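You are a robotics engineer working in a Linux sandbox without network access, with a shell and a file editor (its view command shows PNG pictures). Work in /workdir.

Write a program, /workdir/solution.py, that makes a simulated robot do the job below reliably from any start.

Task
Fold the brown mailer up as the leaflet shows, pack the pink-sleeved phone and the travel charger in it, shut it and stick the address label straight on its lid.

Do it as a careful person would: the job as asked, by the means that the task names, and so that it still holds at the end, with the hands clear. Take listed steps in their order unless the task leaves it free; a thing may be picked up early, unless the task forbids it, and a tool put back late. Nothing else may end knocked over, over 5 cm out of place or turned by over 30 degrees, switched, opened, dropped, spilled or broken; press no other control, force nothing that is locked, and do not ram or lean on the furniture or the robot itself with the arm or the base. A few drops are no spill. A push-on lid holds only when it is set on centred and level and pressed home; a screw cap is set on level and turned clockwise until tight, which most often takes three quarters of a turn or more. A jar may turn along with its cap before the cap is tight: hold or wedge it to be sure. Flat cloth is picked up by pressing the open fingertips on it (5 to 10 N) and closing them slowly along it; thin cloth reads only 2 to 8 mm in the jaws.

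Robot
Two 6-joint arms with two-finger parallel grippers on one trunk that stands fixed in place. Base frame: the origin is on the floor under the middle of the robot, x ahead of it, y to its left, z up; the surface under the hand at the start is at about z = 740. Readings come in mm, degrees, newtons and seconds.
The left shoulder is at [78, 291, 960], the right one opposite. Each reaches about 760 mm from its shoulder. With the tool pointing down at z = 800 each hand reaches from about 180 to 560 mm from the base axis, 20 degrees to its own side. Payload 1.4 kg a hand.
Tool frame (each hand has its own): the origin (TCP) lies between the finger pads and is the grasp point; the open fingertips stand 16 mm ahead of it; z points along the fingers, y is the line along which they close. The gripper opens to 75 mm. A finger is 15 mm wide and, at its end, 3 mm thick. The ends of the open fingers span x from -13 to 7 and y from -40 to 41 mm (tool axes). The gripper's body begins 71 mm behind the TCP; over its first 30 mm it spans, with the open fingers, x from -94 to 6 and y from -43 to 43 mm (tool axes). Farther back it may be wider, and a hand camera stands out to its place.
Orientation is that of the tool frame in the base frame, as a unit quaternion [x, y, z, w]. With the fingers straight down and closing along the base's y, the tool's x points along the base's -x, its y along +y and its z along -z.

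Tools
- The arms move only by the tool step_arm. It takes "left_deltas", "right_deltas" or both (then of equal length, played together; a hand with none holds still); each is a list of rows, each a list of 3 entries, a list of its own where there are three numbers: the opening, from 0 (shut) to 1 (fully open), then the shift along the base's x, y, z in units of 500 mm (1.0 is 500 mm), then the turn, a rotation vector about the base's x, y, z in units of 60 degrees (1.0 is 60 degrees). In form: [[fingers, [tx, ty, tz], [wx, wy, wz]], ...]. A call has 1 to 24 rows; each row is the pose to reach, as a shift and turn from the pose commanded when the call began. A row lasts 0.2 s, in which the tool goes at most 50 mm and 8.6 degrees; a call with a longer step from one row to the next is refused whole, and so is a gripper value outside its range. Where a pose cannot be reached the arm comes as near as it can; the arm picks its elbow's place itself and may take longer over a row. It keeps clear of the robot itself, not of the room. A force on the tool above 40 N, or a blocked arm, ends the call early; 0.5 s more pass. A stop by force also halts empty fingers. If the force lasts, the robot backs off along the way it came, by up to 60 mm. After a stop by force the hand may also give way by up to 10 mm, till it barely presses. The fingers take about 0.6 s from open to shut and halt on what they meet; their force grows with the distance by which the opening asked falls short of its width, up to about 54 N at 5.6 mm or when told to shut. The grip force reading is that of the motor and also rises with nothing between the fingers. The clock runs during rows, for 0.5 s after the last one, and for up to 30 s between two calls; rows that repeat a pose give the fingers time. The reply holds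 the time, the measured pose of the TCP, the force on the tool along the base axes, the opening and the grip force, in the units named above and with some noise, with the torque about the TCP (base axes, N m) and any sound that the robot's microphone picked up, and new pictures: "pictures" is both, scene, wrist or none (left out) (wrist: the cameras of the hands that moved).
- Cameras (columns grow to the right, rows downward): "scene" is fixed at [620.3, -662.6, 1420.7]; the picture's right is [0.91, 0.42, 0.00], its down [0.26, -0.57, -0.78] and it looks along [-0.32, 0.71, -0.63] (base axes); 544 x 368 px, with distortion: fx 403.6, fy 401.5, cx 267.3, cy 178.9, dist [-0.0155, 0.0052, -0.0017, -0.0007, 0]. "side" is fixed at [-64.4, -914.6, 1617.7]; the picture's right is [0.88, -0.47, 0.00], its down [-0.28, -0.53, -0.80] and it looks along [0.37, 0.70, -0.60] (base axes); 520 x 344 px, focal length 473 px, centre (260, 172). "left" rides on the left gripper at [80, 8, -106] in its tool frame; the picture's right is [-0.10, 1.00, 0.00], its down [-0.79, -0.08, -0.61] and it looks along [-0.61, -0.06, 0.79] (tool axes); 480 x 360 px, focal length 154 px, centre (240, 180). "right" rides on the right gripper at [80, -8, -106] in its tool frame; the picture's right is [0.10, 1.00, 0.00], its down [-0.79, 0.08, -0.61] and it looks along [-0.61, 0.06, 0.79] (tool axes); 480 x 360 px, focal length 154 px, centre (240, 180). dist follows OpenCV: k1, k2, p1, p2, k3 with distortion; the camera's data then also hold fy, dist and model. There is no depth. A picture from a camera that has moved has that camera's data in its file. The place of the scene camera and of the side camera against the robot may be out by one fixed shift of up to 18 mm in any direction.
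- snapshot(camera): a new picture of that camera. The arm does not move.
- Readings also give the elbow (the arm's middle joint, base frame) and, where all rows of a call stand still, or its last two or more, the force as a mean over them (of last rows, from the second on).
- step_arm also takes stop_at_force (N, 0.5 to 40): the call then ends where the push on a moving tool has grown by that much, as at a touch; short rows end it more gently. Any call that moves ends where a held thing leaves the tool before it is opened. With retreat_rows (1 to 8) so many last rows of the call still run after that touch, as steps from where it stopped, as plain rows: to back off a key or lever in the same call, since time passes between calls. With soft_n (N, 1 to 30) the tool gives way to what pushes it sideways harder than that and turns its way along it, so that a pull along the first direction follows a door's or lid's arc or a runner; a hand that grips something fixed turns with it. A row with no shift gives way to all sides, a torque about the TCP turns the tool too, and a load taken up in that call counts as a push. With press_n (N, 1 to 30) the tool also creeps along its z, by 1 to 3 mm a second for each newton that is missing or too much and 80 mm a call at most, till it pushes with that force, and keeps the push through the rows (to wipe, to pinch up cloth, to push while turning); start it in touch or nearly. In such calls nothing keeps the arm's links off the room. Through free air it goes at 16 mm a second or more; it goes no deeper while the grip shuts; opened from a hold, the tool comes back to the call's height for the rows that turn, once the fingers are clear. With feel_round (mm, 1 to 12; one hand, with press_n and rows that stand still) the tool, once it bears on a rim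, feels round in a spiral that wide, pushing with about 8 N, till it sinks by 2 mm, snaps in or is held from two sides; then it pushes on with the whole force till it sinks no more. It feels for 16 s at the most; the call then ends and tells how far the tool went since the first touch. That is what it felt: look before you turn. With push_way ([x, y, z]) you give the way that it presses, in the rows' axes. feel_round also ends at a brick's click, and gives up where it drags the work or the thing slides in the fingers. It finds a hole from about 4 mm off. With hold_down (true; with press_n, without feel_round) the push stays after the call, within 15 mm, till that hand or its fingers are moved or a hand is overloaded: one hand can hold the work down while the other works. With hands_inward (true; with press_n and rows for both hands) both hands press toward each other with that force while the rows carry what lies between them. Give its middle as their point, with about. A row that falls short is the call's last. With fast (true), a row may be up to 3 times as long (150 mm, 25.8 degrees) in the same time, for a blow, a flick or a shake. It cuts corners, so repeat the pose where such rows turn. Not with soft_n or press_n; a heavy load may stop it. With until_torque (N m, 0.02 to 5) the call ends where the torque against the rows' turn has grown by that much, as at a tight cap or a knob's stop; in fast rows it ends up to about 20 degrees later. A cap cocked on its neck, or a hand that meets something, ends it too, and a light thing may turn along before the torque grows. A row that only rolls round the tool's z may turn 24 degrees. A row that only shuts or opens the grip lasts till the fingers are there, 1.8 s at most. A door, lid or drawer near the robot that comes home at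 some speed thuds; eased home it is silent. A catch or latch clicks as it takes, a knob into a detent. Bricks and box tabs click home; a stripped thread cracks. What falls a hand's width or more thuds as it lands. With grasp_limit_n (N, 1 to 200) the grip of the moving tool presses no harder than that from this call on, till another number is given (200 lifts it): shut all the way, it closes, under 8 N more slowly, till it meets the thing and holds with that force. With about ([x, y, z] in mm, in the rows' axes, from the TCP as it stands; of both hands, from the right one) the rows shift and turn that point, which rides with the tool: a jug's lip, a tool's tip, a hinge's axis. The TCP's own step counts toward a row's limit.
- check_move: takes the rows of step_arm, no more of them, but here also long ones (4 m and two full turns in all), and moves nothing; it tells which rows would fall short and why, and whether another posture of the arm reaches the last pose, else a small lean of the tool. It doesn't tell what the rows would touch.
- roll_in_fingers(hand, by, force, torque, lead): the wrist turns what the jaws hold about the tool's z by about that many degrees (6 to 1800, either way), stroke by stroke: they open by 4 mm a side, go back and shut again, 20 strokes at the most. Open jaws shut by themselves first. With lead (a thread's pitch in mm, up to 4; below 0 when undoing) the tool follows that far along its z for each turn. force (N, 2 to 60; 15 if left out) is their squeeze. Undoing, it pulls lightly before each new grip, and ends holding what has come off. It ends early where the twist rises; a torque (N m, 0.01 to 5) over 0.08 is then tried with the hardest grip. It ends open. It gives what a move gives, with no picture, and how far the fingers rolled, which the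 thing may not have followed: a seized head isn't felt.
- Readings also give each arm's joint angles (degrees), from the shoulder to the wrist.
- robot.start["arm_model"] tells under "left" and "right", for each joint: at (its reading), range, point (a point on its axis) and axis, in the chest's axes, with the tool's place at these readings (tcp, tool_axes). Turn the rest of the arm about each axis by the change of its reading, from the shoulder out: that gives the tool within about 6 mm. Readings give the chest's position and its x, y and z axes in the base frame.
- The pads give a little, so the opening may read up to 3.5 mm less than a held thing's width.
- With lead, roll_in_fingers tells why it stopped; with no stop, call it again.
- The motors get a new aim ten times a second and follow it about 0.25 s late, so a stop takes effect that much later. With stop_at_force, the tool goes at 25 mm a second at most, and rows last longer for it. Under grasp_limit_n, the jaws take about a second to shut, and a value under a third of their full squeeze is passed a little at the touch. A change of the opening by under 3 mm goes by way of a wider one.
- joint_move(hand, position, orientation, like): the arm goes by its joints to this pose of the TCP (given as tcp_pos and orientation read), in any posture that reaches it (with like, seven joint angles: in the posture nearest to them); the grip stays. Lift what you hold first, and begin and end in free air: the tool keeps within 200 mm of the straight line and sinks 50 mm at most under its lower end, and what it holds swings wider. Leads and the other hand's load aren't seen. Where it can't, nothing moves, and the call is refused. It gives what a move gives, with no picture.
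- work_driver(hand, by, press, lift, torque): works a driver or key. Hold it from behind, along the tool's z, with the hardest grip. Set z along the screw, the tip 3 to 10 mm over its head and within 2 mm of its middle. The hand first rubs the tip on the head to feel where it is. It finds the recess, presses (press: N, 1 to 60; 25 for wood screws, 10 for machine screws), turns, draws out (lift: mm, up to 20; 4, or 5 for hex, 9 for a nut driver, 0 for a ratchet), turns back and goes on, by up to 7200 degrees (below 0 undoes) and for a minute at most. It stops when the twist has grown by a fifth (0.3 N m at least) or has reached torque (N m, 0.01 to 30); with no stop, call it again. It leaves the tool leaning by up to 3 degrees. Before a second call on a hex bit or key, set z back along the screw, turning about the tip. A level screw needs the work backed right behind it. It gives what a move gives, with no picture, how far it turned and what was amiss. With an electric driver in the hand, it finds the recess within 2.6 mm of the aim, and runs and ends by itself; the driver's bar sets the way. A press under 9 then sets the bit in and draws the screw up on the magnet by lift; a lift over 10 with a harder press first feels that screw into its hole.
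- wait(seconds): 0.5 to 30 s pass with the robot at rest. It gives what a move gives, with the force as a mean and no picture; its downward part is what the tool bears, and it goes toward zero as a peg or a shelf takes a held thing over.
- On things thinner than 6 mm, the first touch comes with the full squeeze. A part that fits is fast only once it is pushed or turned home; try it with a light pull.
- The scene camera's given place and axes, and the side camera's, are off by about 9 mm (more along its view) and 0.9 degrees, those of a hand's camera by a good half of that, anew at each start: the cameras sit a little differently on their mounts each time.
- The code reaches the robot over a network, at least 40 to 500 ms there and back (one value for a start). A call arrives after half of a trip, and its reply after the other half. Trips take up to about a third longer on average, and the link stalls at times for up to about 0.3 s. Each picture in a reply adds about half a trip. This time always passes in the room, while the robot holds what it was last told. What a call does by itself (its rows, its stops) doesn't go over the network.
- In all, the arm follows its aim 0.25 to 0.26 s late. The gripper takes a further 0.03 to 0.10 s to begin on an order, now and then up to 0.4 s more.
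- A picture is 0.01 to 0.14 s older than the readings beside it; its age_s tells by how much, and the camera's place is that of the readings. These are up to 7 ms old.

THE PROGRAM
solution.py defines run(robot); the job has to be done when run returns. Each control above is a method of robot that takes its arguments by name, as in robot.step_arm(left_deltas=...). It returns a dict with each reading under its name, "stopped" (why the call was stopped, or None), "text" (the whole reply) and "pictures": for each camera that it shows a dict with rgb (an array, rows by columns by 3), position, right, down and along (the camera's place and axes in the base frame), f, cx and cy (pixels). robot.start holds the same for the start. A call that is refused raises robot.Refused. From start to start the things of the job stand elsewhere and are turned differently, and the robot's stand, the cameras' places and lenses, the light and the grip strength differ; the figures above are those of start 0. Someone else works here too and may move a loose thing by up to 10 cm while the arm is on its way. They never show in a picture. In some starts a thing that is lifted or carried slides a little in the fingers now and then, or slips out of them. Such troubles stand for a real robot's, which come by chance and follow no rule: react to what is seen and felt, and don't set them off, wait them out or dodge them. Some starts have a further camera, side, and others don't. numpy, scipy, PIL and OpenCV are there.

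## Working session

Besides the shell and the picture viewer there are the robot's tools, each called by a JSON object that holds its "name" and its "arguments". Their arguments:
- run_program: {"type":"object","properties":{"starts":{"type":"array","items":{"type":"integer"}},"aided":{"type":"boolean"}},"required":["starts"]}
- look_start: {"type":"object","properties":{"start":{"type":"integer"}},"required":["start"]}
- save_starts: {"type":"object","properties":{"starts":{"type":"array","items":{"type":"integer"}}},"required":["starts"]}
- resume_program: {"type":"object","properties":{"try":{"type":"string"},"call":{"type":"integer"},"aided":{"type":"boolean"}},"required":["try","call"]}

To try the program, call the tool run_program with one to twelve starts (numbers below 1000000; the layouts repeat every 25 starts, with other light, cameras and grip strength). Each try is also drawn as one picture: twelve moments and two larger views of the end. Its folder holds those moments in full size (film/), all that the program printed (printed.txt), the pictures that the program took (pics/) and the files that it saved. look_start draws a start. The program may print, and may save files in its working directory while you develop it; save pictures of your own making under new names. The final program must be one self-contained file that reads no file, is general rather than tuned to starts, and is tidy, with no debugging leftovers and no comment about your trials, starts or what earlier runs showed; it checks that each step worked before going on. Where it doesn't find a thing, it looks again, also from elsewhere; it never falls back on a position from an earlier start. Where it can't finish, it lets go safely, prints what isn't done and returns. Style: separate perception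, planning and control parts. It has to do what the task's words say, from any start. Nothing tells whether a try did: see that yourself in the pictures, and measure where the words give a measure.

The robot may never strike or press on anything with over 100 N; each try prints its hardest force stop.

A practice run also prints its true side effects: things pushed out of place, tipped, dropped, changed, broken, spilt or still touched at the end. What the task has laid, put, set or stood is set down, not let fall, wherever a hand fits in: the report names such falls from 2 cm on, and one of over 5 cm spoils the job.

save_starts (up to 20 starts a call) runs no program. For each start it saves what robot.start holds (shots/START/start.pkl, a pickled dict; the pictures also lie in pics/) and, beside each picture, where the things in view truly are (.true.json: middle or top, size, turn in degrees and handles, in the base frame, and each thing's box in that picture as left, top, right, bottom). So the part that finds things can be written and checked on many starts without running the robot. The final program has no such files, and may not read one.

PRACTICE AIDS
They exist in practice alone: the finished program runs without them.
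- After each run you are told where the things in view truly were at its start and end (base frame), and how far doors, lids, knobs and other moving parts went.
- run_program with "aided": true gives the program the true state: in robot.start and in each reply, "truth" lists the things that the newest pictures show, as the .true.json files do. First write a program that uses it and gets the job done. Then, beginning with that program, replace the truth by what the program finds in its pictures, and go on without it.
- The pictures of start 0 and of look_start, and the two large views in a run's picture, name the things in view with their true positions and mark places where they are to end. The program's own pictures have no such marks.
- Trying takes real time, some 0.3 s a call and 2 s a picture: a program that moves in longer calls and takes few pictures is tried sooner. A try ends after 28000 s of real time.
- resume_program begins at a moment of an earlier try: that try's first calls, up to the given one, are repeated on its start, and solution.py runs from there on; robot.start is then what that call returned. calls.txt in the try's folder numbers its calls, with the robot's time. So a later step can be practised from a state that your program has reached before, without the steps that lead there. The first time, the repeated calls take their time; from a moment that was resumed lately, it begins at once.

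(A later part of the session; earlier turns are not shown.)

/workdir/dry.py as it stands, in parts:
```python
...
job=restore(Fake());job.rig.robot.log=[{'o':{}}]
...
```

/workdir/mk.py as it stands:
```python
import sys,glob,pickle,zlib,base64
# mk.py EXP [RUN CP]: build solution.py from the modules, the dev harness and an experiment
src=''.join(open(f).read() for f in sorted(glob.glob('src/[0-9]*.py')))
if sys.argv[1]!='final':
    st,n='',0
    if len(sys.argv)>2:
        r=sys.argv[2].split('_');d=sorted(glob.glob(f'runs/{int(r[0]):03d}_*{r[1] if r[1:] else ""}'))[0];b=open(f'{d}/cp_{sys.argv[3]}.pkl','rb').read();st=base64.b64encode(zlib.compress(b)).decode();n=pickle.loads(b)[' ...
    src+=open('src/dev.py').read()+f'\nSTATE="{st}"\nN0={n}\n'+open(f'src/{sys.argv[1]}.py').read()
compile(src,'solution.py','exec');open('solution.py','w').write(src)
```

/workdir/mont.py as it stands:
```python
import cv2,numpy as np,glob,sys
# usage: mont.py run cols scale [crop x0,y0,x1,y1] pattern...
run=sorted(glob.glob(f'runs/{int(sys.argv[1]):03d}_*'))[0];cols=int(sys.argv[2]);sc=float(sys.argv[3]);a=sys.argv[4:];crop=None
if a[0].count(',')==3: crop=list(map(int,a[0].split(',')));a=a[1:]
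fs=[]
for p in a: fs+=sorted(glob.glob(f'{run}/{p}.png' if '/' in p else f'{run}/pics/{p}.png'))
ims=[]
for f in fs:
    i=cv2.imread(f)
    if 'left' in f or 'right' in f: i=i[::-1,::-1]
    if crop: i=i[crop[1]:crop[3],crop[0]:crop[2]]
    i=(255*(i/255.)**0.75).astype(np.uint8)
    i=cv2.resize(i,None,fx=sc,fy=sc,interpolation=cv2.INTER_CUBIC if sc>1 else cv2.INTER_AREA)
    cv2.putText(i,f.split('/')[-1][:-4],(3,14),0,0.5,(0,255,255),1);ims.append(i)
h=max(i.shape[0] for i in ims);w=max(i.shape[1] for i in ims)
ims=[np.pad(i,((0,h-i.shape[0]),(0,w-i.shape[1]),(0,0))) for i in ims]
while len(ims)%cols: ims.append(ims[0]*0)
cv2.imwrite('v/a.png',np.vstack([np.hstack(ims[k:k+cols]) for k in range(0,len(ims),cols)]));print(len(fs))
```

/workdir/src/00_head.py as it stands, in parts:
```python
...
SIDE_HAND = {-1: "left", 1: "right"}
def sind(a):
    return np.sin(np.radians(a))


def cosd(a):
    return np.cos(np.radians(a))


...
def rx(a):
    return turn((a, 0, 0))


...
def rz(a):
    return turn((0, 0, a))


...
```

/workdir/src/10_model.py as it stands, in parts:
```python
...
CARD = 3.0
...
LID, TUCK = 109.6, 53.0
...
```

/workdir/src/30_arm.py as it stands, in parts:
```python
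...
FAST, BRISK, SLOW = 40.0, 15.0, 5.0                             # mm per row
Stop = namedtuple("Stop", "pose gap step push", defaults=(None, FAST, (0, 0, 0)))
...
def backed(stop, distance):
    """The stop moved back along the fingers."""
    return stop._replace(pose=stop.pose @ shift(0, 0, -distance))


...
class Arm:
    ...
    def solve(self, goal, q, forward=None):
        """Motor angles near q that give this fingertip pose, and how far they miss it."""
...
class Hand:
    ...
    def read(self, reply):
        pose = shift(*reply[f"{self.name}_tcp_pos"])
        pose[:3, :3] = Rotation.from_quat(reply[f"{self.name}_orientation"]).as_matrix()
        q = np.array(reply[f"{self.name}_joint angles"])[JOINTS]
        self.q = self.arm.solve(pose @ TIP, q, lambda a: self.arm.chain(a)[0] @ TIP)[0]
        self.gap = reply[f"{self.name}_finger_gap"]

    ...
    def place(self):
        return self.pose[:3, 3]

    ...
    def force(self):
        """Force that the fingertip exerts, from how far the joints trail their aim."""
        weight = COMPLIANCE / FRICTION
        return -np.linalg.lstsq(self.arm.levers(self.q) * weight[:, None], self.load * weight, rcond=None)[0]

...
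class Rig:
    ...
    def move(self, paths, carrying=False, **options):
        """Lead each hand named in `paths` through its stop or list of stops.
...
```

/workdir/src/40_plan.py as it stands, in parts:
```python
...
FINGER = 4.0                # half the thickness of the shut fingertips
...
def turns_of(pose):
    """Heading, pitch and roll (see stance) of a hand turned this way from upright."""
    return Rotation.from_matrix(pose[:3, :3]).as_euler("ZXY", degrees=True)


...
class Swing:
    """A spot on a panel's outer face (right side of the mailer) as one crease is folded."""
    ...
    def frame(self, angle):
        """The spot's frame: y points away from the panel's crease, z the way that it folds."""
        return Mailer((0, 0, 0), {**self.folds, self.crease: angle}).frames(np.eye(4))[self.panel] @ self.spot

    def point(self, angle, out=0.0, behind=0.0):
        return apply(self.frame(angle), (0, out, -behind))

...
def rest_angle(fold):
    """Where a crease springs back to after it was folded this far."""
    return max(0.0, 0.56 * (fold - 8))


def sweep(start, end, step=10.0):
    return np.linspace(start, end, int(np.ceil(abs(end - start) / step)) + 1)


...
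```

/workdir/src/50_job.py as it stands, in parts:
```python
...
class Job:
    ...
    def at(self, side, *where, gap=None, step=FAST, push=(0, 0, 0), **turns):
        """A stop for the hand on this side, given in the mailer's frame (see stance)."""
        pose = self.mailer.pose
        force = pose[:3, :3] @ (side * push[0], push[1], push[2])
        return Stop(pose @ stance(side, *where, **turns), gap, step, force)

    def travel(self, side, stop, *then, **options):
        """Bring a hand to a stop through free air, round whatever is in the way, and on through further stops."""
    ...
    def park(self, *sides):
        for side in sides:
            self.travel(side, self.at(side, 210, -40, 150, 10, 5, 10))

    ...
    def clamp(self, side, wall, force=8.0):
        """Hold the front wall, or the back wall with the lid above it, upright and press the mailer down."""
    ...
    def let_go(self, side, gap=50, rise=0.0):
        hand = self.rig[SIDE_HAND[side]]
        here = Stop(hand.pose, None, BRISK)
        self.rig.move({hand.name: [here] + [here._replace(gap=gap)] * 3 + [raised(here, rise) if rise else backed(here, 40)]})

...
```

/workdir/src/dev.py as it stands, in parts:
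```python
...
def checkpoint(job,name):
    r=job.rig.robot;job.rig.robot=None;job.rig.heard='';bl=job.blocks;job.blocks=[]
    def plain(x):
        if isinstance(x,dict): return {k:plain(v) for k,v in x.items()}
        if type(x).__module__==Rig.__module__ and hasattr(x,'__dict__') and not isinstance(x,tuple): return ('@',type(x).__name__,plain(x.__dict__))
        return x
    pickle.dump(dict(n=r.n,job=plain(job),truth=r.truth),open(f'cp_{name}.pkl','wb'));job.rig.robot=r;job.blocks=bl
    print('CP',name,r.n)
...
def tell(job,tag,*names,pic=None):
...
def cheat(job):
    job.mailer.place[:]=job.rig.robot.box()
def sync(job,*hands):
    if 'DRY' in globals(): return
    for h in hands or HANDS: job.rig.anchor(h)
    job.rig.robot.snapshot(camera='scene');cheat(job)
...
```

View /workdir/v/leaflet.png

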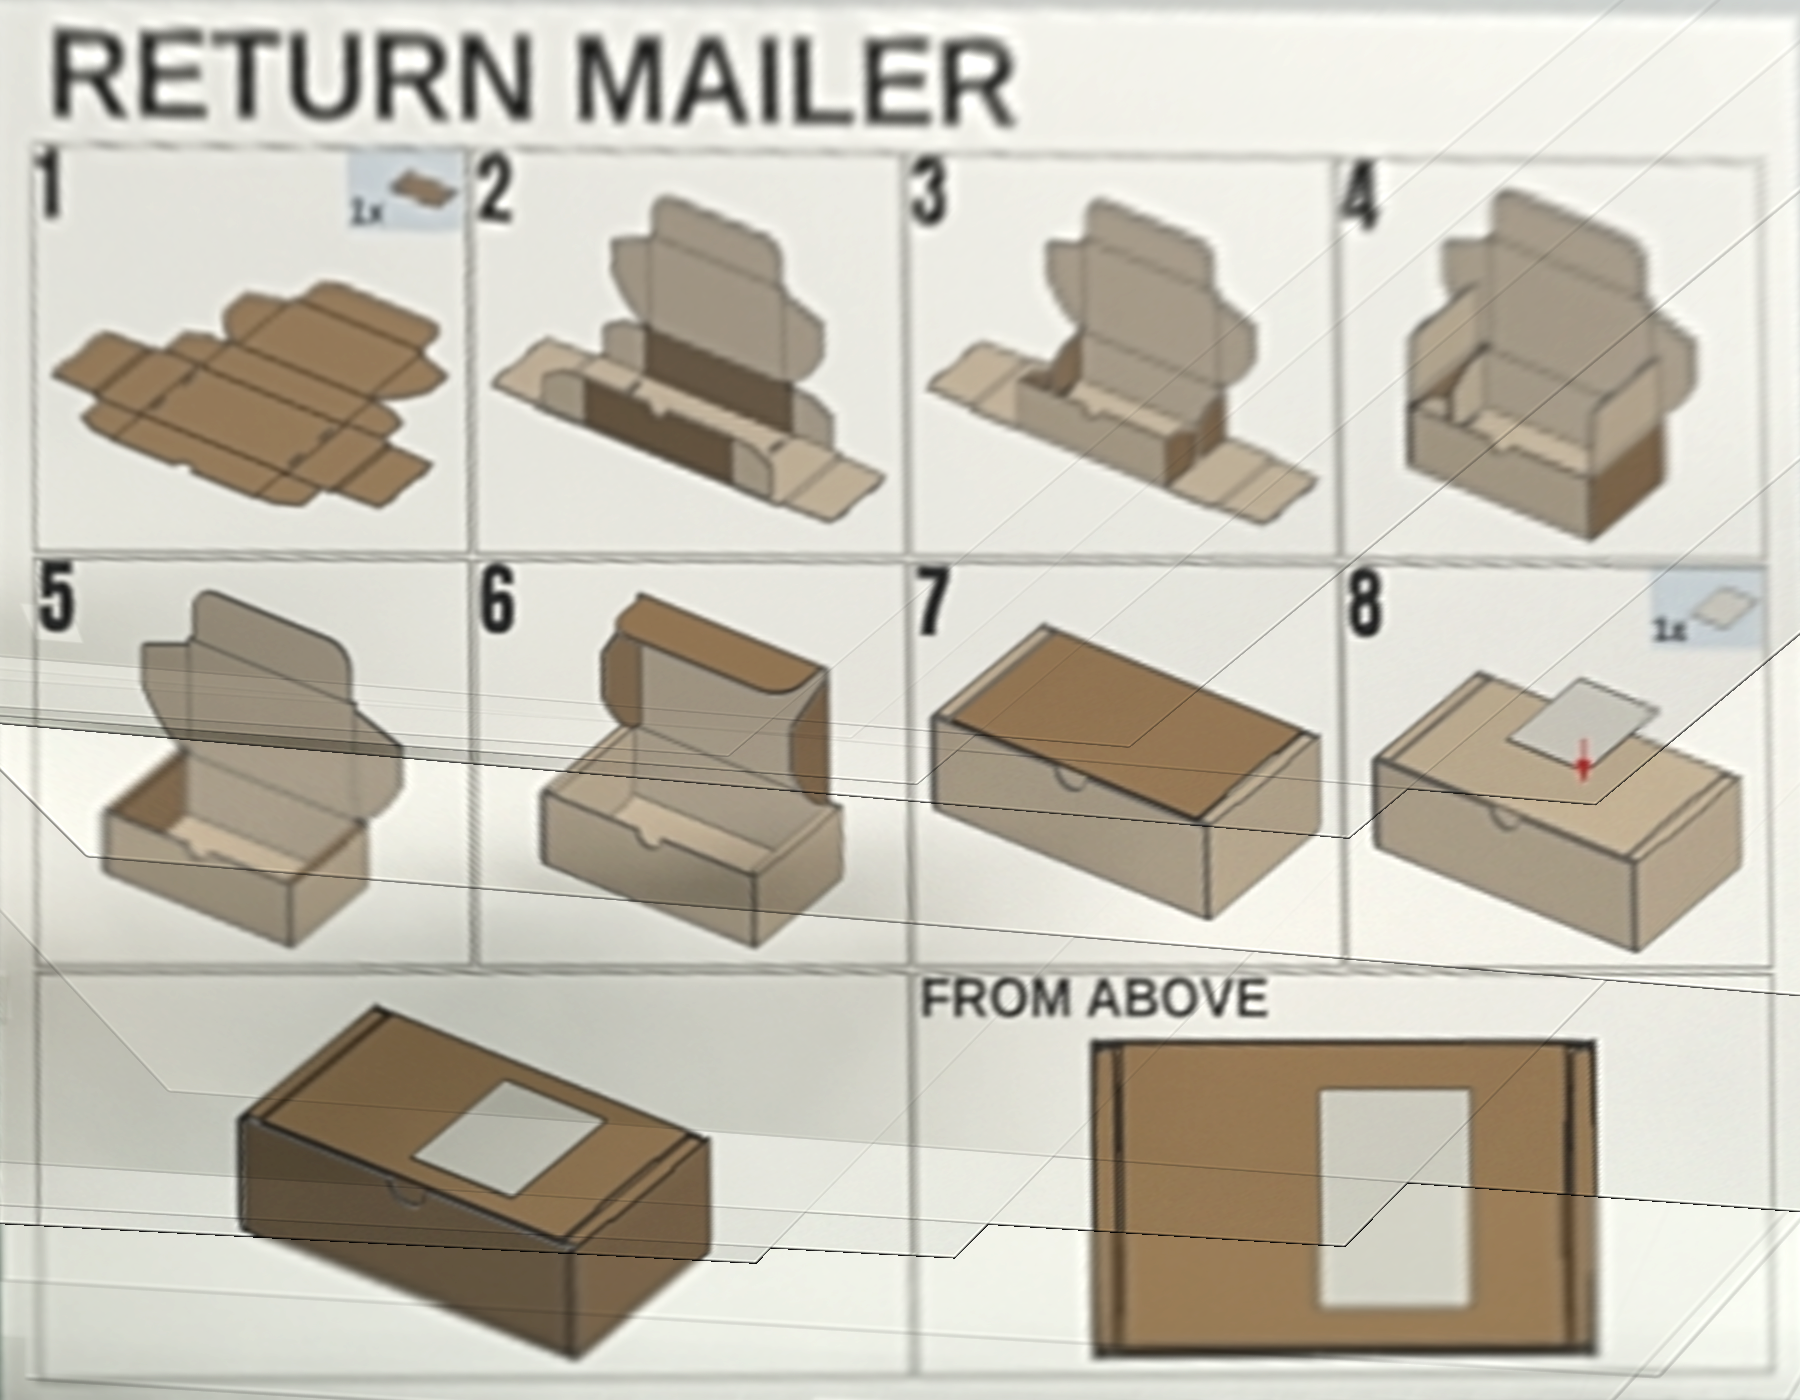

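```bash
cd /workdir && ls runs/062_start2/film && tail -30 runs/062_start2/printed.txt | cut -c1-220 && python3 mont.py 62 2 1.6 '409_scene' '410_right' && cat opt.py
```

```text
00_629s.png
01_665s.png
02_665s.png
03_683s.png
04_701s.png
05_701s.png
06_739s.png
07_739s.png
08_780s.png
09_818s.png
10_818s.png
11_818s.png
pinch r[43.6 -57.8 43.8] e[-1.4 -0.9 -3.8] F[0.4 -0.2 1.8] g2 | 404,23,741 -90 t0 fw=90 row=90 rwt=84 riw=95 bw=85 liw=92 lwt=87 low=90 TAB u90.61 z1.41
above l[-366.9 61.1 29. ] e[-0.5 2.6 0. ] F[0.1 0. -0.9] g74 | 397,-2,741 -64 t0 fw=90 row=90 rwt=84 bw=85 low=90 TAB u90.68 z0.99
down l[-366.4 55.9 7.2] e[0. -2.7 -0.8] F[-0.2 0. 1.5] g74 |  TAB u90.68 z0.99
grip l[-366.4 56.9 6.8] e[0. -1.7 -1.2] F[-0.2 0. 1.8] g56 |  TAB u90.68 z0.99
lifted l[-367.8 58.7 114.3] e[-1.4 0.2 -0.7] F[0.1 -0.1 -0.1] g56 | fw=90 row=90 rwt=84 bw=85 lwt=87 TAB u90.68 z0.99
over l[2.7 0.2 79. ] e[2.7 1.2 -1. ] F[-0.5 -0.2 0.6] g56 | fw=90 row=90 rwt=84 riw=95 bw=85 liw=92 lwt=87 low=90 lbe=90 TAB u90.68 z0.99
low l[-1.9 -0.3 14. ] e[-1.9 0.7 -5. ] F[0.1 -0.3 1.4] g56 |  TAB u90.68 z0.99
set l[-2.8 -1.4 11.4] e[-2.8 -0.4 0.4] F[0.3 0. -3.3] g56 |  TAB u90.68 z0.99
off l[-2. 0.3 86.4] e[0.8 1.7 -0. ] F[0. -0.3 -0.2] g62 | fw=90 row=90 rwt=84 riw=95 bw=85 liw=92 lwt=87 low=90 lbe=90 TAB u90.68 z0.99
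{'centre': [394.0, 0.0, 751.0], 'yaw': -65.0, 'tilt': 0}
   tight route left 14
above l[-300.3 223.2 31.6] e[2. -1.1 0.6] F[-0.4 0.2 -0.3] g75 | fw=90 rfe=90 row=90 rwt=84 riw=95 TAB u90.68 z0.99
down l[-300.4 225.3 8.4] e[1.9 1.1 -1.6] F[-0.3 -0.3 0.8] g75 |  TAB u90.68 z0.99
grip l[-299.7 224.3 7.9] e[2.6 0.1 -2.1] F[-0.3 -0.2 0.5] g37 |  TAB u90.68 z0.99
lifted l[-300.5 224.5 114.5] e[1.9 0.2 -0.5] F[-0.3 0. 0.1] g37 | fw=90 row=90 rwt=84 riw=95 bw=85 TAB u90.68 z0.99
   tight route left 3
over l[2.3 -1. 80.8] e[2.3 0. 0.8] F[0. 0.3 -0.2] g37 | fw=90 row=90 rwt=84 riw=95 bw=85 liw=92 lwt=87 low=90 TAB u90.68 z0.99
low l[-0.3 -2.3 37.1] e[-0.3 -1.3 -0.9] F[0.1 0.3 0.3] g37 |  TAB u90.68 z0.99
set l[-2.5 -3.4 28.6] e[-2.5 -2.4 -1.4] F[0.2 0.4 -2.6] g37 |  TAB u90.68 z0.99
off l[-4.3 -3.7 107. ] e[-1.7 -0.3 3.4] F[0.3 0.2 -1. ] g43 | fw=90 rwt=84 riw=95 bw=85 liw=92 lwt=87 low=90 TAB u90.68 z0.99
{'centre': [393.0, -2.0, 769.0], 'yaw': -64.0, 'tilt': 0}
pinch r[44.3 -58.4 45.5] e[-0.7 -1.5 -2.1] F[0.2 -0.4 1.4] g2 | 396,-2,742 -64 t0  TAB u90.72 z1.40
end r[212.6 -45.9 149. ] e[-0.5 0. -0.1] F[0.1 0. 0.3] g30 | 391,2,741 -89 t0 fw=89 row=90 rwt=84 riw=96 liw=92 lwt=87 low=90 lbe=90 TAB u90.72 z1.40
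CP p 346
calls 346 real 127
2
from dry import *
import dry
from scipy.spatial import cKDTree
from scipy.optimize import minimize
job.mailer.place[:]=(410,25,-90);rec=[]
def mv(self,paths,**o):
    for name,s in paths.items():
        H=self[name];rows,end=H.rows([s] if isinstance(s,Stop) else s)
        rec.extend(np.vstack(list(cloud(H.arm,q,g).values())) for q,g in rows[::3])
        H.goal,H.push,H.plan,H.lead=end;H.q=H.plan.copy();H.aim,H.opening=rows[-1];H.gap=H.opening
Rig.move=mv
job.roll_side(1);T=cKDTree(np.vstack(rec));H=job.rig['left']
def f(x,show=False):
    q,miss=H.arm.solve(job.at(-1,x[0],x[1],3,*x[2:]).pose,H.plan);C=cloud(H.arm,q,0)
    c=clearance(C,job.mailer,30,('base',));c['other']=min(T.query(P)[0].min() for P in C.values())-4;c['camx']=C['cam'][:,0].mean()-200
    if show: print(x,q,{k:round(v) for k,v in sorted(c.items(),key=lambda x:x[1])[:6]})
    return -min(c.values())+miss+.05*np.hypot(x[3],x[4])
for x0 in ([40,-15,90,25,-4],[20,-10,45,25,10],[15,-15,0,15,25],[30,0,70,25,0]):
    r=minimize(f,x0,method='Nelder-Mead',options=dict(maxfev=250,initial_simplex=np.vstack([x0,x0+8*np.eye(5)])));f(r.x,True)
```

View /workdir/v/a.png

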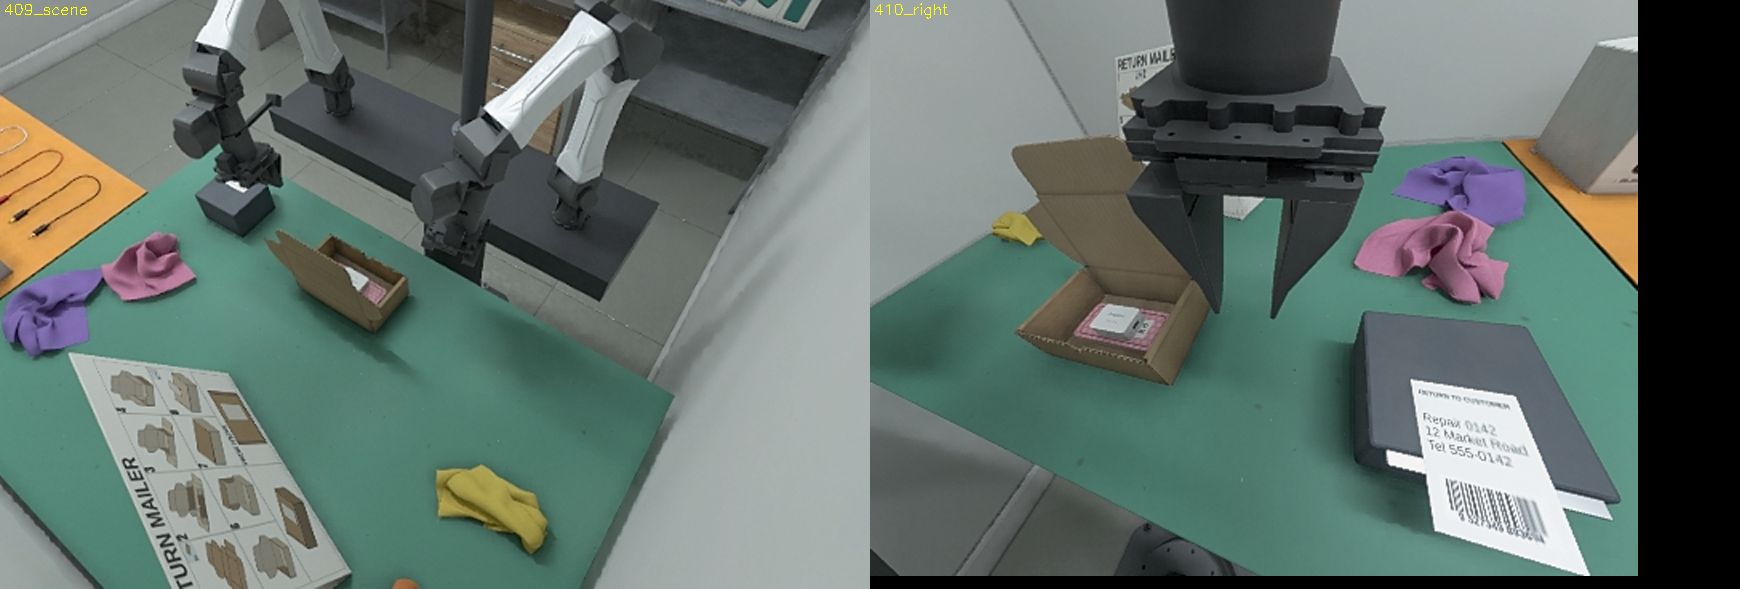

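```bash
cd /workdir
cat >> src/50_job.py <<'EOF'

    def fold_wing(self, side, angle=168):
        """Push a wing round with the shut fingers, so far that it springs back to a right angle."""
        name, wing = SIDE_HAND[side], ("wing", 1)
        spot = Swing(wing, -66, 38, wing, {"back": 89})

        def stop(fold, push=0.0, step=10, out=0.0, clear=0.0):
            heading = np.interp(fold, (0, 50, 165), (92, 88, 20))
            flank = FINGER * abs(cosd(fold + heading - 90))
            return self.at(side, *spot.point(fold, out, flank + clear), heading, 60, 0, gap=0, step=step,
                           push=spot.force(fold, 0, push))

        self.travel(side, stop(0, 0, FAST, 40, 12), stop(0, 0, BRISK, 0, 12), stop(0, 0, BRISK))
        tell(self, 'behind', name)
        for lo, hi in ((0, 40), (40, 90), (90, 140), (140, angle)):
            self.rig.move({name: [stop(a, 2.8 * min(1, a / 10)) for a in sweep(lo, hi)]})
            tell(self, 'wing%d' % hi, name)
        rest = rest_angle(angle)
        self.rig.move({name: [stop(a, 2.8 * max(0, (a - rest) / (angle - rest)), BRISK) for a in sweep(angle, rest - 10, 15)]
                       + [stop(rest - 10, 0, FAST, 0, 35)]})
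        self.mailer.folds["wing", side] = rest

    def crank_tuck(self, side, angle=90):
        """Turn the clamped tuck flap forward."""
        def stop(fold):
            grip = Swing("tuck", 68, TUCK - 14, "tuck", {"back": 89, "lid": min(6, fold / 3)})
            turns = turns_of(rx(fold + min(6, fold / 3)) @ rz(90) @ rx(52))
            return self.at(side, *grip.point(fold, 0, -CARD / 2), *turns, gap=0, step=10)

        for lo, hi in ((0, 30), (30, 60), (60, angle)):
            self.rig.move({SIDE_HAND[side]: [stop(a) for a in sweep(lo, hi)]})
            tell(self, 'tuck%d' % hi, SIDE_HAND[side])
        self.mailer.folds.update(back=89, lid=6, tuck=angle)
EOF
cat > src/x22.py <<'EOF'
def experiment(job,r):
    G=job.rig;sync(job);job.tabs=0
    job.ignore=('tuck',);job.clamp(-1,'back',5);job.mailer.folds['back']=89;job.ignore=('wingR',);job.fold_wing(1);tell(job,'rest','right',pic='right')
    job.ignore=('tuck',);job.park(1);job.let_go(-1,60);job.mailer.folds['back']=85;job.park(-1);sync(job)
    job.clamp(1,'back',5);job.mailer.folds['back']=89;job.ignore=('wingL',);job.fold_wing(-1);tell(job,'rest','left',pic='left');job.park(-1);checkpoint(job,'w')
    job.ignore=('tuck',);job.crank_tuck(1);tell(job,'rest','right',pic='left');checkpoint(job,'t')
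EOF
python3 mk.py x22 62 p && python3 dry.py -c12 -v
```

```text
resume 062_start2 346
    travel:894 left 26 q [ 17.1  27.8  82.9  48.5  44.  -63.2] margin 26.2 3 step 5.0
    clamp:1075 left 5 q [ 17.7  23.6  87.6  46.5  44.2 -62.3] margin 40.2 3 step 2.0
    clamp:1076 left 4 q [ 17.7  25.7  88.8  49.1  47.1 -62.3] margin 38.9 3 step 1.0
    travel:894 right 24 q [  6.1  34.8  93.4  46.7  29.4 -83.4] margin 22.8 5 step 5.0
    fold_wing:1160 right 6 q [  8.3  26.8 107.2  36.3  28.5 -73.9] margin 26.5 4 step 4.0
    fold_wing:1160 right 6 q [ 17.5  10.7 135.6 -16.7  46.9 -28.4] margin 26.4 4 step 15.0
    fold_wing:1160 right 6 q [ 32.9  10.7 138.8 -34.1  87.   -0.3] margin 34.1 2 step 8.0
    fold_wing:1160 right 4 q [ 38.4  14.7 133.2 -30.4 106.   10.2] margin 36.2 2 step 8.0
   fold_wing:1160 r 4 fin/lid:6@3 car/tuck:11@3
    fold_wing:1163 right 14 q [  7.2  14.3 128.5   0.3  37.9 -45.5] margin 33.8 2 step 7.0
   fold_wing:1163 r 13 fin/lid:8@0 car/tuck:12@0
    travel:894 right 12 q [ 11.2  16.1 103.1  56.4  79.9   0.9] margin 31.6 3 step 5.0
    let_go:1082 left 8 q [ 13.   22.5  82.3  57.5  42.2 -69.3] margin 30.5 3 step 4.0
    travel:894 left 15 q [ 12.   12.9 106.6  54.8  83.3   2.4] margin 31.0 3 step 5.0
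    travel:894 right 19 q [ 16.4  30.5  79.   52.6  40.1 -65.2] margin 22.0 3 step 5.0
    clamp:1075 right 5 q [ 16.9  26.1  83.9  50.4  40.3 -64.5] margin 36.2 3 step 2.0
    clamp:1076 right 4 q [ 16.9  28.2  85.1  52.6  43.5 -64.5] margin 35.4 3 step 1.0
    travel:894 left 23 q [  6.7  31.5  98.7  40.9  33.1 -80.4] margin 25.4 5 step 6.0
    fold_wing:1160 left 6 q [  9.1  23.6 111.9  30.6  31.9 -70.6] margin 29.9 4 step 4.0
    fold_wing:1160 left 6 q [ 19.1   8.6 138.1 -19.4  52.4 -26.9] margin 29.9 4 step 15.0
    fold_wing:1160 left 6 q [ 34.8   9.5 139.7 -34.1  93.1   0.3] margin 32.7 2 step 8.0
    fold_wing:1160 left 4 q [ 40.1  13.9 133.6 -29.5 111.9  10.8] margin 35.3 2 step 8.0
   fold_wing:1160 l 4 fin/lid:7@3 car/tuck:11@3
    fold_wing:1163 left 13 q [  8.4  11.6 132.1  -3.6  42.8 -43.2] margin 32.4 2 step 9.0
   fold_wing:1163 l 13 fin/lid:8@0 car/tuck:12@0
    travel:894 left 12 q [ 12.3  13.8 105.8  55.3  83.3   2.4] margin 32.7 3 step 5.0
    crank_tuck:1175 right 8 q [ 23.4  -1.7 132.6  -3.7  53.5 -67.1] margin 36.5 3 step 11.0
    crank_tuck:1175 right 7 q [ 29.2   5.  158.9 -58.1  64.4 -77. ] margin 16.1 2 step 11.0
['<module>:76', 'experiment:1250', 'crank_tuck:1175', 'dmove:54', 'rows:591'] the right hand cannot reach [401. -66. 912.] [array([ 12.1,  13.4, 106.2,  55. ,  83. ,   2.1]), array([ 29. ,   4.5, 158.5, -57.9,  64.1, -76.7])]
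```

```bash
cd /workdir && cat > t9.py <<'EOF'
from dry import *
H=job.rig['right']
for x in (390,420,450,480):
  for yaw in (-90,-105):
    job.mailer.place[:]=(x,0,yaw);s=f'{x} {yaw}:'
    for lean in (45,52,60,68,75):
        q=np.array([17,28,85,52,43,-64.]);M=[]
        for f in np.linspace(0,95,12):
            g=Swing("tuck",66,TUCK-16,"tuck",{"back":89,"lid":0});T=turns_of(rx(f)@rz(90)@rx(lean))
            q,m=H.arm.solve(job.at(1,*g.point(f,0,-1.5),*T).pose,q);M.append(np.minimum(q-H.arm.limits[0],H.arm.limits[1]-q)-m)
        M=np.array(M);s+=f'  {lean}: {M.min():.0f} j{M.min(0).argmin()+1}@{M.min(1).argmin()}'
    print(s)
EOF
python3 t9.py
```

```text
390 -90:  45: -162 j3@11  52: -158 j3@11  60: -143 j4@11  68: -114 j4@11  75: -84 j4@11
390 -105:  45: -138 j4@11  52: -158 j3@11  60: -169 j3@11  68: -164 j3@11  75: -146 j3@11
420 -90:  45: -142 j4@11  52: -135 j4@11  60: -114 j4@11  68: -86 j4@11  75: -59 j4@11
420 -105:  45: -129 j4@11  52: -144 j4@11  60: -149 j4@11  68: -140 j4@11  75: -120 j4@11
450 -90:  45: -111 j4@11  52: -102 j4@11  60: -82 j4@11  68: -58 j4@11  75: -37 j4@11
450 -105:  45: -109 j4@11  52: -120 j4@11  60: -121 j4@11  68: -108 j4@11  75: -88 j4@11
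480 -90:  45: -79 j4@11  52: -70 j4@11  60: -53 j4@11  68: -33 j4@11  75: -16 j4@11
480 -105:  45: -84 j4@11  52: -91 j4@11  60: -89 j4@11  68: -76 j4@11  75: -58 j4@11
```

```bash
cd /workdir && python3 - <<'EOF'
s=open('src/50_job.py').read()
i=s.index('    def crank_tuck')
s=s[:i]+'''    def crank_tuck(self, side, angle=68):
        """Give the clamped tuck flap a first bend forward, and let go of it."""
        name = SIDE_HAND[side]

        def stop(fold, gap=0, step=10):
            grip = Swing("tuck", 68, TUCK - 14, "tuck", {"back": np.interp(fold, (0, 20), (89, 85))})
            turns = turns_of(rx(fold - np.interp(fold, (0, 20), (0, 4))) @ rz(90) @ rx(52))
            return self.at(side, *grip.point(fold, 0, -CARD / 2), *turns, gap=gap, step=step, push=(0, 0, -1))

        for lo, hi in ((0, 35), (35, angle)):
            self.rig.move({name: [stop(a) for a in sweep(lo, hi)]})
            tell(self, 'tuck%d' % hi, name)
        rest = rest_angle(angle)
        self.rig.move({name: [stop(a, 0, BRISK) for a in sweep(angle, rest)]})
        self.let_go(side, 30)
        self.mailer.folds.update(back=85, tuck=rest)
'''
open('src/50_job.py','w').write(s)
EOF
python3 mk.py x22 62 p && python3 dry.py -c9 -v | tail -8
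```

```text
resume 062_start2 346
    fold_wing:1163 left 13 q [  8.4  11.6 132.1  -3.6  42.8 -43.2] margin 32.4 2 step 9.0
   fold_wing:1163 l 13 fin/lid:8@0
    travel:894 left 12 q [ 12.3  13.8 105.8  55.3  83.3   2.4] margin 32.7 3 step 5.0
    crank_tuck:1177 right 8 q [ 21.    5.5 122.4   5.8  50.8 -67.3] margin 36.2 3 step 10.0
    crank_tuck:1177 right 9 q [ 26.5   7.5 153.3 -51.2  61.7 -76.7] margin 21.7 2 step 8.0
    crank_tuck:1180 right 9 q [ 20.4   7.1 119.9   8.6  49.6 -66.4] margin 21.7 2 step 9.0
    let_go:1082 right 7 q [ 15.6   0.1 120.2  16.1  46.  -71.8] margin 44.0 4 step 3.0
dry ok
```

{"name": "resume_program", "arguments": {"try": "062_start2", "call": 346, "aided": true}}

```text
start 2: the program ran to its end; ended at 910 s after 36 calls; force stops 0; side effects: none; picture: runs/063_start2/film.png
truly, at the start (base frame, mm): brown mailer middle [395.0, -31.0, 741.0], turned -90.0 degrees; pink-sleeved phone middle [289.0, 353.0, 748.0], turned 93.0 degrees; brown mailer inside top [399.0, -31.0, 743.0], turned -90.0 degrees; travel charger middle [466.0, 368.0, 749.0], turned -29.0 degrees; address label middle [326.0, -352.0, 815.0], turned -87.0 degrees; brown mailer front wall middle [310.0, -31.0, 741.0], turned to 0.0 degrees (shut 90.0, open 0.0); brown mailer right front ear middle [311.0, -151.0, 741.0], turned to -0.0 degrees (shut 90.0, open 0.0); brown mailer right outer wall middle [396.0, -159.0, 741.0], turned to -0.0 degrees (shut 90.0, open 0.0); brown mailer right wall top middle [396.0, -191.0, 741.0], turned to 0.0 degrees (shut 90.0, open 0.0); brown mailer left front ear middle [311.0, 88.0, 741.0], turned to -0.0 degrees (shut 90.0, open 0.0); brown mailer right inner wall middle [396.0, -223.0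, 741.0], turned to 0.0 degrees (shut 90.0, open 0.0); brown mailer back wall middle [481.0, -31.0, 741.0], turned to -0.0 degrees (shut 90.0, open 0.0); brown mailer left inner wall middle [395.0, 161.0, 741.0], turned to 0.0 degrees (shut 90.0, open 0.0); brown mailer right back ear middle [480.0, -151.0, 741.0], turned to 0.0 degrees (shut 90.0, open 0.0); brown mailer left wall top middle [395.0, 129.0, 741.0], turned to 0.0 degrees (shut 90.0, open 0.0); brown mailer left outer wall middle [395.0, 96.0, 741.0], turned to -0.0 degrees (shut 90.0, open 0.0)
truly, at the end (base frame, mm): brown mailer middle [385.0, 3.0, 741.0], turned -88.0 degrees; pink-sleeved phone middle [383.0, 6.0, 751.0], turned -88.0 degrees; brown mailer inside top [389.0, 3.0, 743.0], turned -88.0 degrees; travel charger middle [380.0, 5.0, 769.0], turned -87.0 degrees; address label middle [326.0, -352.0, 815.0], turned -87.0 degrees; brown mailer tuck flap middle [444.0, 5.0, 931.0], turned to 33.0 degrees (shut 90.0, open 0.0); brown mailer right lid wing middle [433.0, -81.0, 857.0], turned to 92.2 degrees (shut 90.0, open 0.0); brown mailer left lid wing middle [426.0, 91.0, 857.0], turned to 92.3 degrees (shut 90.0, open 0.0); brown mailer left wall top middle [381.0, 98.0, 800.0], turned to 87.2 degrees (shut 90.0, open 0.0); brown mailer lid middle [451.0, 6.0, 854.0], turned to -1.3 degrees (shut 90.0, open 0.0); brown mailer left outer wall middle [381.0, 101.0, 771.0], turned to 89.5 degrees (shut 90.0, open 0.0); brown mailer right wall top middle [389.0, -92.0, 800.0], turned to 83.8 degrees (shut 90.0, open 0.0); brown mailer left inner wall middle [381.0, 94.0, 771.0], turned to 92.1 degrees (shut 90.0, open 0.0); brown mailer right back ear middle [422.0, -91.0, 771.0],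 turned to 89.5 degrees (shut 90.0, open 0.0); brown mailer right inner wall middle [389.0, -88.0, 772.0], turned to 95.5 degrees (shut 90.0, open 0.0); brown mailer right outer wall middle [389.0, -95.0, 771.0], turned to 89.5 degrees (shut 90.0, open 0.0)
truly, parts that move: brown mailer front wall turns from 90 (shut) to 0 (open) degrees: 0 at the start, 0 to 89.6 on the way, 89.2 at the end; brown mailer right front ear turns from 90 (shut) to 0 (open) degrees: -0 at the start, -0 to 89.5 on the way, 89.5 at the end; brown mailer right outer wall turns from 90 (shut) to 0 (open) degrees: -0 at the start, -0 to 89.5 on the way, 89.5 at the end; brown mailer right wall top turns from 90 (shut) to 0 (open) degrees: 0 at the start, 0 to 83.8 on the way, 83.8 at the end; brown mailer left front ear turns from 90 (shut) to 0 (open) degrees: -0 at the start, -0 to 89.5 on the way, 89.5 at the end; brown mailer right inner wall turns from 90 (shut) to 0 (open) degrees: 0 at the start, 0 to 95.5 on the way, 95.5 at the end; brown mailer back wall turns from 90 (shut) to 0 (open) degrees: -0 at the start, -0 to 86.1 on the way, 86 at the end; brown mailer left inner wall turns from 90 (shut) to 0 (open) degrees: 0 at the start, 0 to 92.1 on the way, 92.1 at the end
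clamped l[-68.6 61.4 208.1] e[-0.6 1.3 -0.1] F[0.2 -0.1 -5.3] g2 | 390,3,741 -89 t0 row=90 rwt=84 riw=96 liw=92 rbe=90 lwt=87 lid=4
behind r[124. 65.4 124.8] e[-1. 1.2 -0.7] F[0.6 -0.5 0.4] g0 | bw=85 rlw=3
wing40 r[119. 37.6 124.6] e[-0.1 -0.2 -1.4] F[-1.7 -2.1 0.1] g0 | 387,4,742 -90 t0 fw=89 rlw=33 tf=-2
wing90 r[90.6 19.8 124.9] e[0.4 -0.9 -1.3] F[-2.3 -0.4 0.6] g0 | 387,4,741 -90 t0 rlw=93
wing140 r[62.5 36.1 125.2] e[3.4 3.3 -0.8] F[-1.4 0.6 1.4] g0 | 388,4,741 -90 t0 rlw=154 tf=1
wing168 r[56.1 50.4 125.8] e[5.8 1.6 0. ] F[-1.7 3.3 -1. ] g0 | 388,3,742 -89 t1 lid=1 rlw=172 tf=4
rest r[131.6 28.1 126.6] e[-0.1 -0.2 0.5] F[0.4 -0.4 0.4] g0 | 388,3,741 -88 t0 row=90 rwt=84 riw=96 bw=86 rbe=90 lwt=87 lbe=90 rlw=92 tf=4
clamped r[68.2 62.7 208.3] e[0.2 2.6 0.1] F[0.1 -0.5 -5.1] g2 | lfe=90 low=90 lid=3 tf=1
behind l[-125. 65.9 124.5] e[-0. 1.7 -1. ] F[-0.3 -0.5 0.2] g0 | 388,2,741 -88 t0 llw=2
wing40 l[-120.7 37.2 124.1] e[-1.6 -0.6 -1.9] F[2.2 -2.2 -0.1] g0 | 384,1,742 -86 t0 llw=30 tf=-1
wing90 l[-91.4 22.8 125.9] e[-1.2 2.1 -0.3] F[3.6 0.5 -0.3] g0 | 384,1,741 -86 t0 llw=90
wing140 l[-63.1 36.3 125.6] e[-4. 3.4 -0.5] F[1.4 0.3 1.1] g0 | 384,1,742 -86 t0 llw=156 tf=1
wing168 l[-55.3 51.2 127.4] e[-5.1 2.4 1.7] F[1.6 3.3 -0.8] g0 | 386,2,742 -88 t0 llw=172 lid=1 tf=5
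rest l[-133.4 31.7 128.4] e[-1.7 3.5 2.3] F[1.8 0.9 -2.2] g0 | 386,2,741 -88 t0 rwt=84 lfe=90 bw=86 liw=92 rbe=90 lwt=87 low=90 lbe=90 llw=92 rlw=92 tf=4
CP w 377
tuck35 r[67.9 43.6 201.8] e[-0.1 -8. -0.5] F[-2.2 3.2 -3.3] g2 | 385,1,742 -87 t1 tf=30
tuck68 r[67.6 34.7 185.7] e[-0.4 -1.7 -0.5] F[-3.3 5. -3. ] g2 | 386,2,743 -87 t2 rfe=90 tf=67
rest r[99.9 39.1 226. ] e[-0.2 0.8 2.9] F[-0.4 0.4 -0.5] g30 | 385,3,741 -88 t0 rwt=84 lfe=90 riw=96 liw=92 lwt=87 low=90 lbe=90 llw=92 lid=-1 rlw=92 tf=33
CP t 382
calls 382 real 132
```

```bash
cd /workdir
cat >> src/40_plan.py <<'EOF'


TUCK_SPOT = 36.0            # how far from its crease the fingertip bears on the tuck flap
LID_MOMENT, TUCK_MOMENT = 200.0, 185.0      # N mm at which these creases give way


def tuck_force(lid, tuck, lid_share, tuck_share):
    """Force along and onto the tuck flap that bends the lid's crease and its own by these shares of their strength."""
    onto = tuck_share * TUCK_MOMENT / TUCK_SPOT
    along = (lid_share * LID_MOMENT - onto * (TUCK_SPOT + LID * cosd(tuck))) / (LID * sind(tuck))
    return np.array([0, np.clip(along, -0.6 * onto, 0.6 * onto), onto])
EOF
cat >> src/50_job.py <<'EOF'

    def tuck_in(self, side):
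        """With one fingertip on the tuck flap, bend it and bring the lid down till the flap is inside the front wall."""
        name, folds = SIDE_HAND[side], self.mailer.folds
        back, lid, tuck = folds["back"], folds["lid"], folds["tuck"]
        way = np.array([(back, lid, tuck, 0, 0), (88, lid + 6, tuck + 14, 0.8, 0.4), (88, lid + 10, max(tuck + 30, 70), 1, 1),
                        (88, max(lid + 12, 15), 90, 1, 1), (88, max(lid + 14, 32), 101, 1, 1), (88, 52, 108, 1, 1),
                        (88, 62, 109, 1, 1), (88, 69, 108, 1, 1)])

        def stop(stage, clear=0.0, step=8):
            back, lid, tuck, lid_share, tuck_share = (np.interp(stage, range(len(way)), column) for column in way.T)
            spot = Swing("tuck", 35, TUCK_SPOT, "tuck", {"back": back, "lid": lid})
            slope = back + lid + tuck - 180
            lean = np.interp(slope, (-20, 75), (0, 55))
            point = spot.point(tuck, 0, clear + 1.5 + 3 * abs(sind(slope - lean)))
            turns = turns_of(rx(lean) @ rz(90) @ rx(np.interp(lean, (0, 55), (28, 12))))
            force = spot.frame(tuck)[:3, :3] @ tuck_force(lid, tuck, lid_share, tuck_share)
            return self.at(side, *point, *turns, gap=0, step=step, push=force)

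        self.travel(side, stop(0, 28, FAST), stop(0, 4, BRISK))
        tell(self, 'above', name)
        for stage in range(1, len(way)):
            self.rig.move({name: [stop(stage - 1), stop(stage - 0.5), stop(stage)]})
            tell(self, 'stage%d' % stage, name, pic='left' if stage > 4 else None)
        folds.update(back=88, lid=way[-1, 1], tuck=way[-1, 2])

    def press_lid(self, side):
        """Take the lid over from the other hand and press it shut."""
        name, other = SIDE_HAND[side], self.rig[SIDE_HAND[-side]]
        spot = Swing("lid", 45, LID - 18, "lid", {"back": 88})
        start = self.mailer.folds["lid"]

        def stop(fold, clear=0.0, push=0.0, step=8):
            return self.at(side, *spot.point(fold, 0, 1.5 + clear), 90, 25, 0, gap=0, step=step, push=spot.force(fold, 0, push))

        self.travel(side, stop(start, 35, step=FAST), stop(start, 5, step=BRISK), stop(start, 0, 2, SLOW))
        tell(self, 'on', name)
        self.rig.move({other.name: backed(Stop(other.pose, None, 10), 35)})
        tell(self, 'off', name, pic='right')
        self.rig.move({name: [stop(a, 0, 3.5) for a in sweep(start, 88)]})
        tell(self, 'down', name)
        self.rig.move({name: [stop(92, 0, 9)] * 2})
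        tell(self, 'home', name)
        self.rig.move({name: [stop(90, 0, 0, BRISK), stop(90, 40, 0, BRISK)]})
        self.mailer.folds.update(lid=90, tuck=90)
EOF
cat > src/x23.py <<'EOF'
def experiment(job,r):
    G=job.rig;sync(job);job.tabs=0;job.mailer.folds.update(back=86,lid=-1,tuck=33)
    job.ignore=('tuck','lid','wingL','wingR');job.tuck_in(1);checkpoint(job,'i');job.ignore=('lid',)
    job.press_lid(-1);tell(job,'rest','left',pic='right');job.park(1,-1);tell(job,'rest','left',pic='right left');cheat(job);checkpoint(job,'s')
EOF
python3 mk.py x23 63 t && python3 dry.py -c12 -v
```

```text
resume 063_start2 382
    travel:905 right 12 q [ 30.   38.2  57.6  69.8  65.3 -58.1] margin 8.9 3 step 10.0
    tuck_in:1216 right 7 q [ 32.3  30.4  73.8  63.2  65.9 -55.7] margin 19.4 3 step 3.0
    tuck_in:1216 right 7 q [ 34.7  24.9  87.8  52.3  70.9 -54.1] margin 24.8 3 step 3.0
    tuck_in:1216 right 5 q [ 41.8  14.7 108.3  31.8  84.8 -51.3] margin 35.5 3 step 6.0
    tuck_in:1216 right 7 q [ 52.1   9.7 127.9   7.8 103.5 -48.3] margin 47.1 2 step 4.0
    tuck_in:1216 right 7 q [ 61.9  18.4 139.8 -19.5 123.3 -48.1] margin 35.2 2 step 5.0
    tuck_in:1216 right 5 q [ 64.4  24.5 141.6 -29.8 128.7 -48.1] margin 33.4 2 step 3.0
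    tuck_in:1216 right 3 q [ 64.8  27.3 141.9 -33.5 129.5 -47.6] margin 33.1 2 step 2.0
   tuck_in:1216 r 3 fin/front:6@2
    travel:905 left 22 q [ 37.7  24.2 106.3  36.   73.4 -48.3] margin 34.3 3 step 4.0
   travel:905 l 20 fin/tuck:10@19
    press_lid:1231 right 6 q [ 70.3  18.4 145.4 -25.1 132.  -43. ] margin 29.6 2 step 2.0
    press_lid:1233 left 7 q [ 38.4  26.4 111.5  28.8  74.2 -47.6] margin 50.6 3 step 2.0
   press_lid:1233 l 5 fin/tuck:0@3 car/tuck:9@4
    press_lid:1235 left 5 q [ 38.4  28.6 113.2  28.5  74.9 -47.6] margin 59.3 3 step 1.0
   press_lid:1235 l 2 fin/tuck:0@0 car/tuck:5@0
    press_lid:1237 left 6 q [ 37.8  20.9 105.6  35.9  73.5 -48.5] margin 52.1 3 step 3.0
   press_lid:1237 l 4 fin/tuck:0@0
    travel:905 right 19 q [ 11.   16.4 102.7  56.6  79.2   0. ] margin 17.0 2 step 7.0
    travel:905 left 17 q [ 12.1  11.4 108.5  54.8  83.4   3.5] margin 33.2 3 step 3.0
dry ok
```

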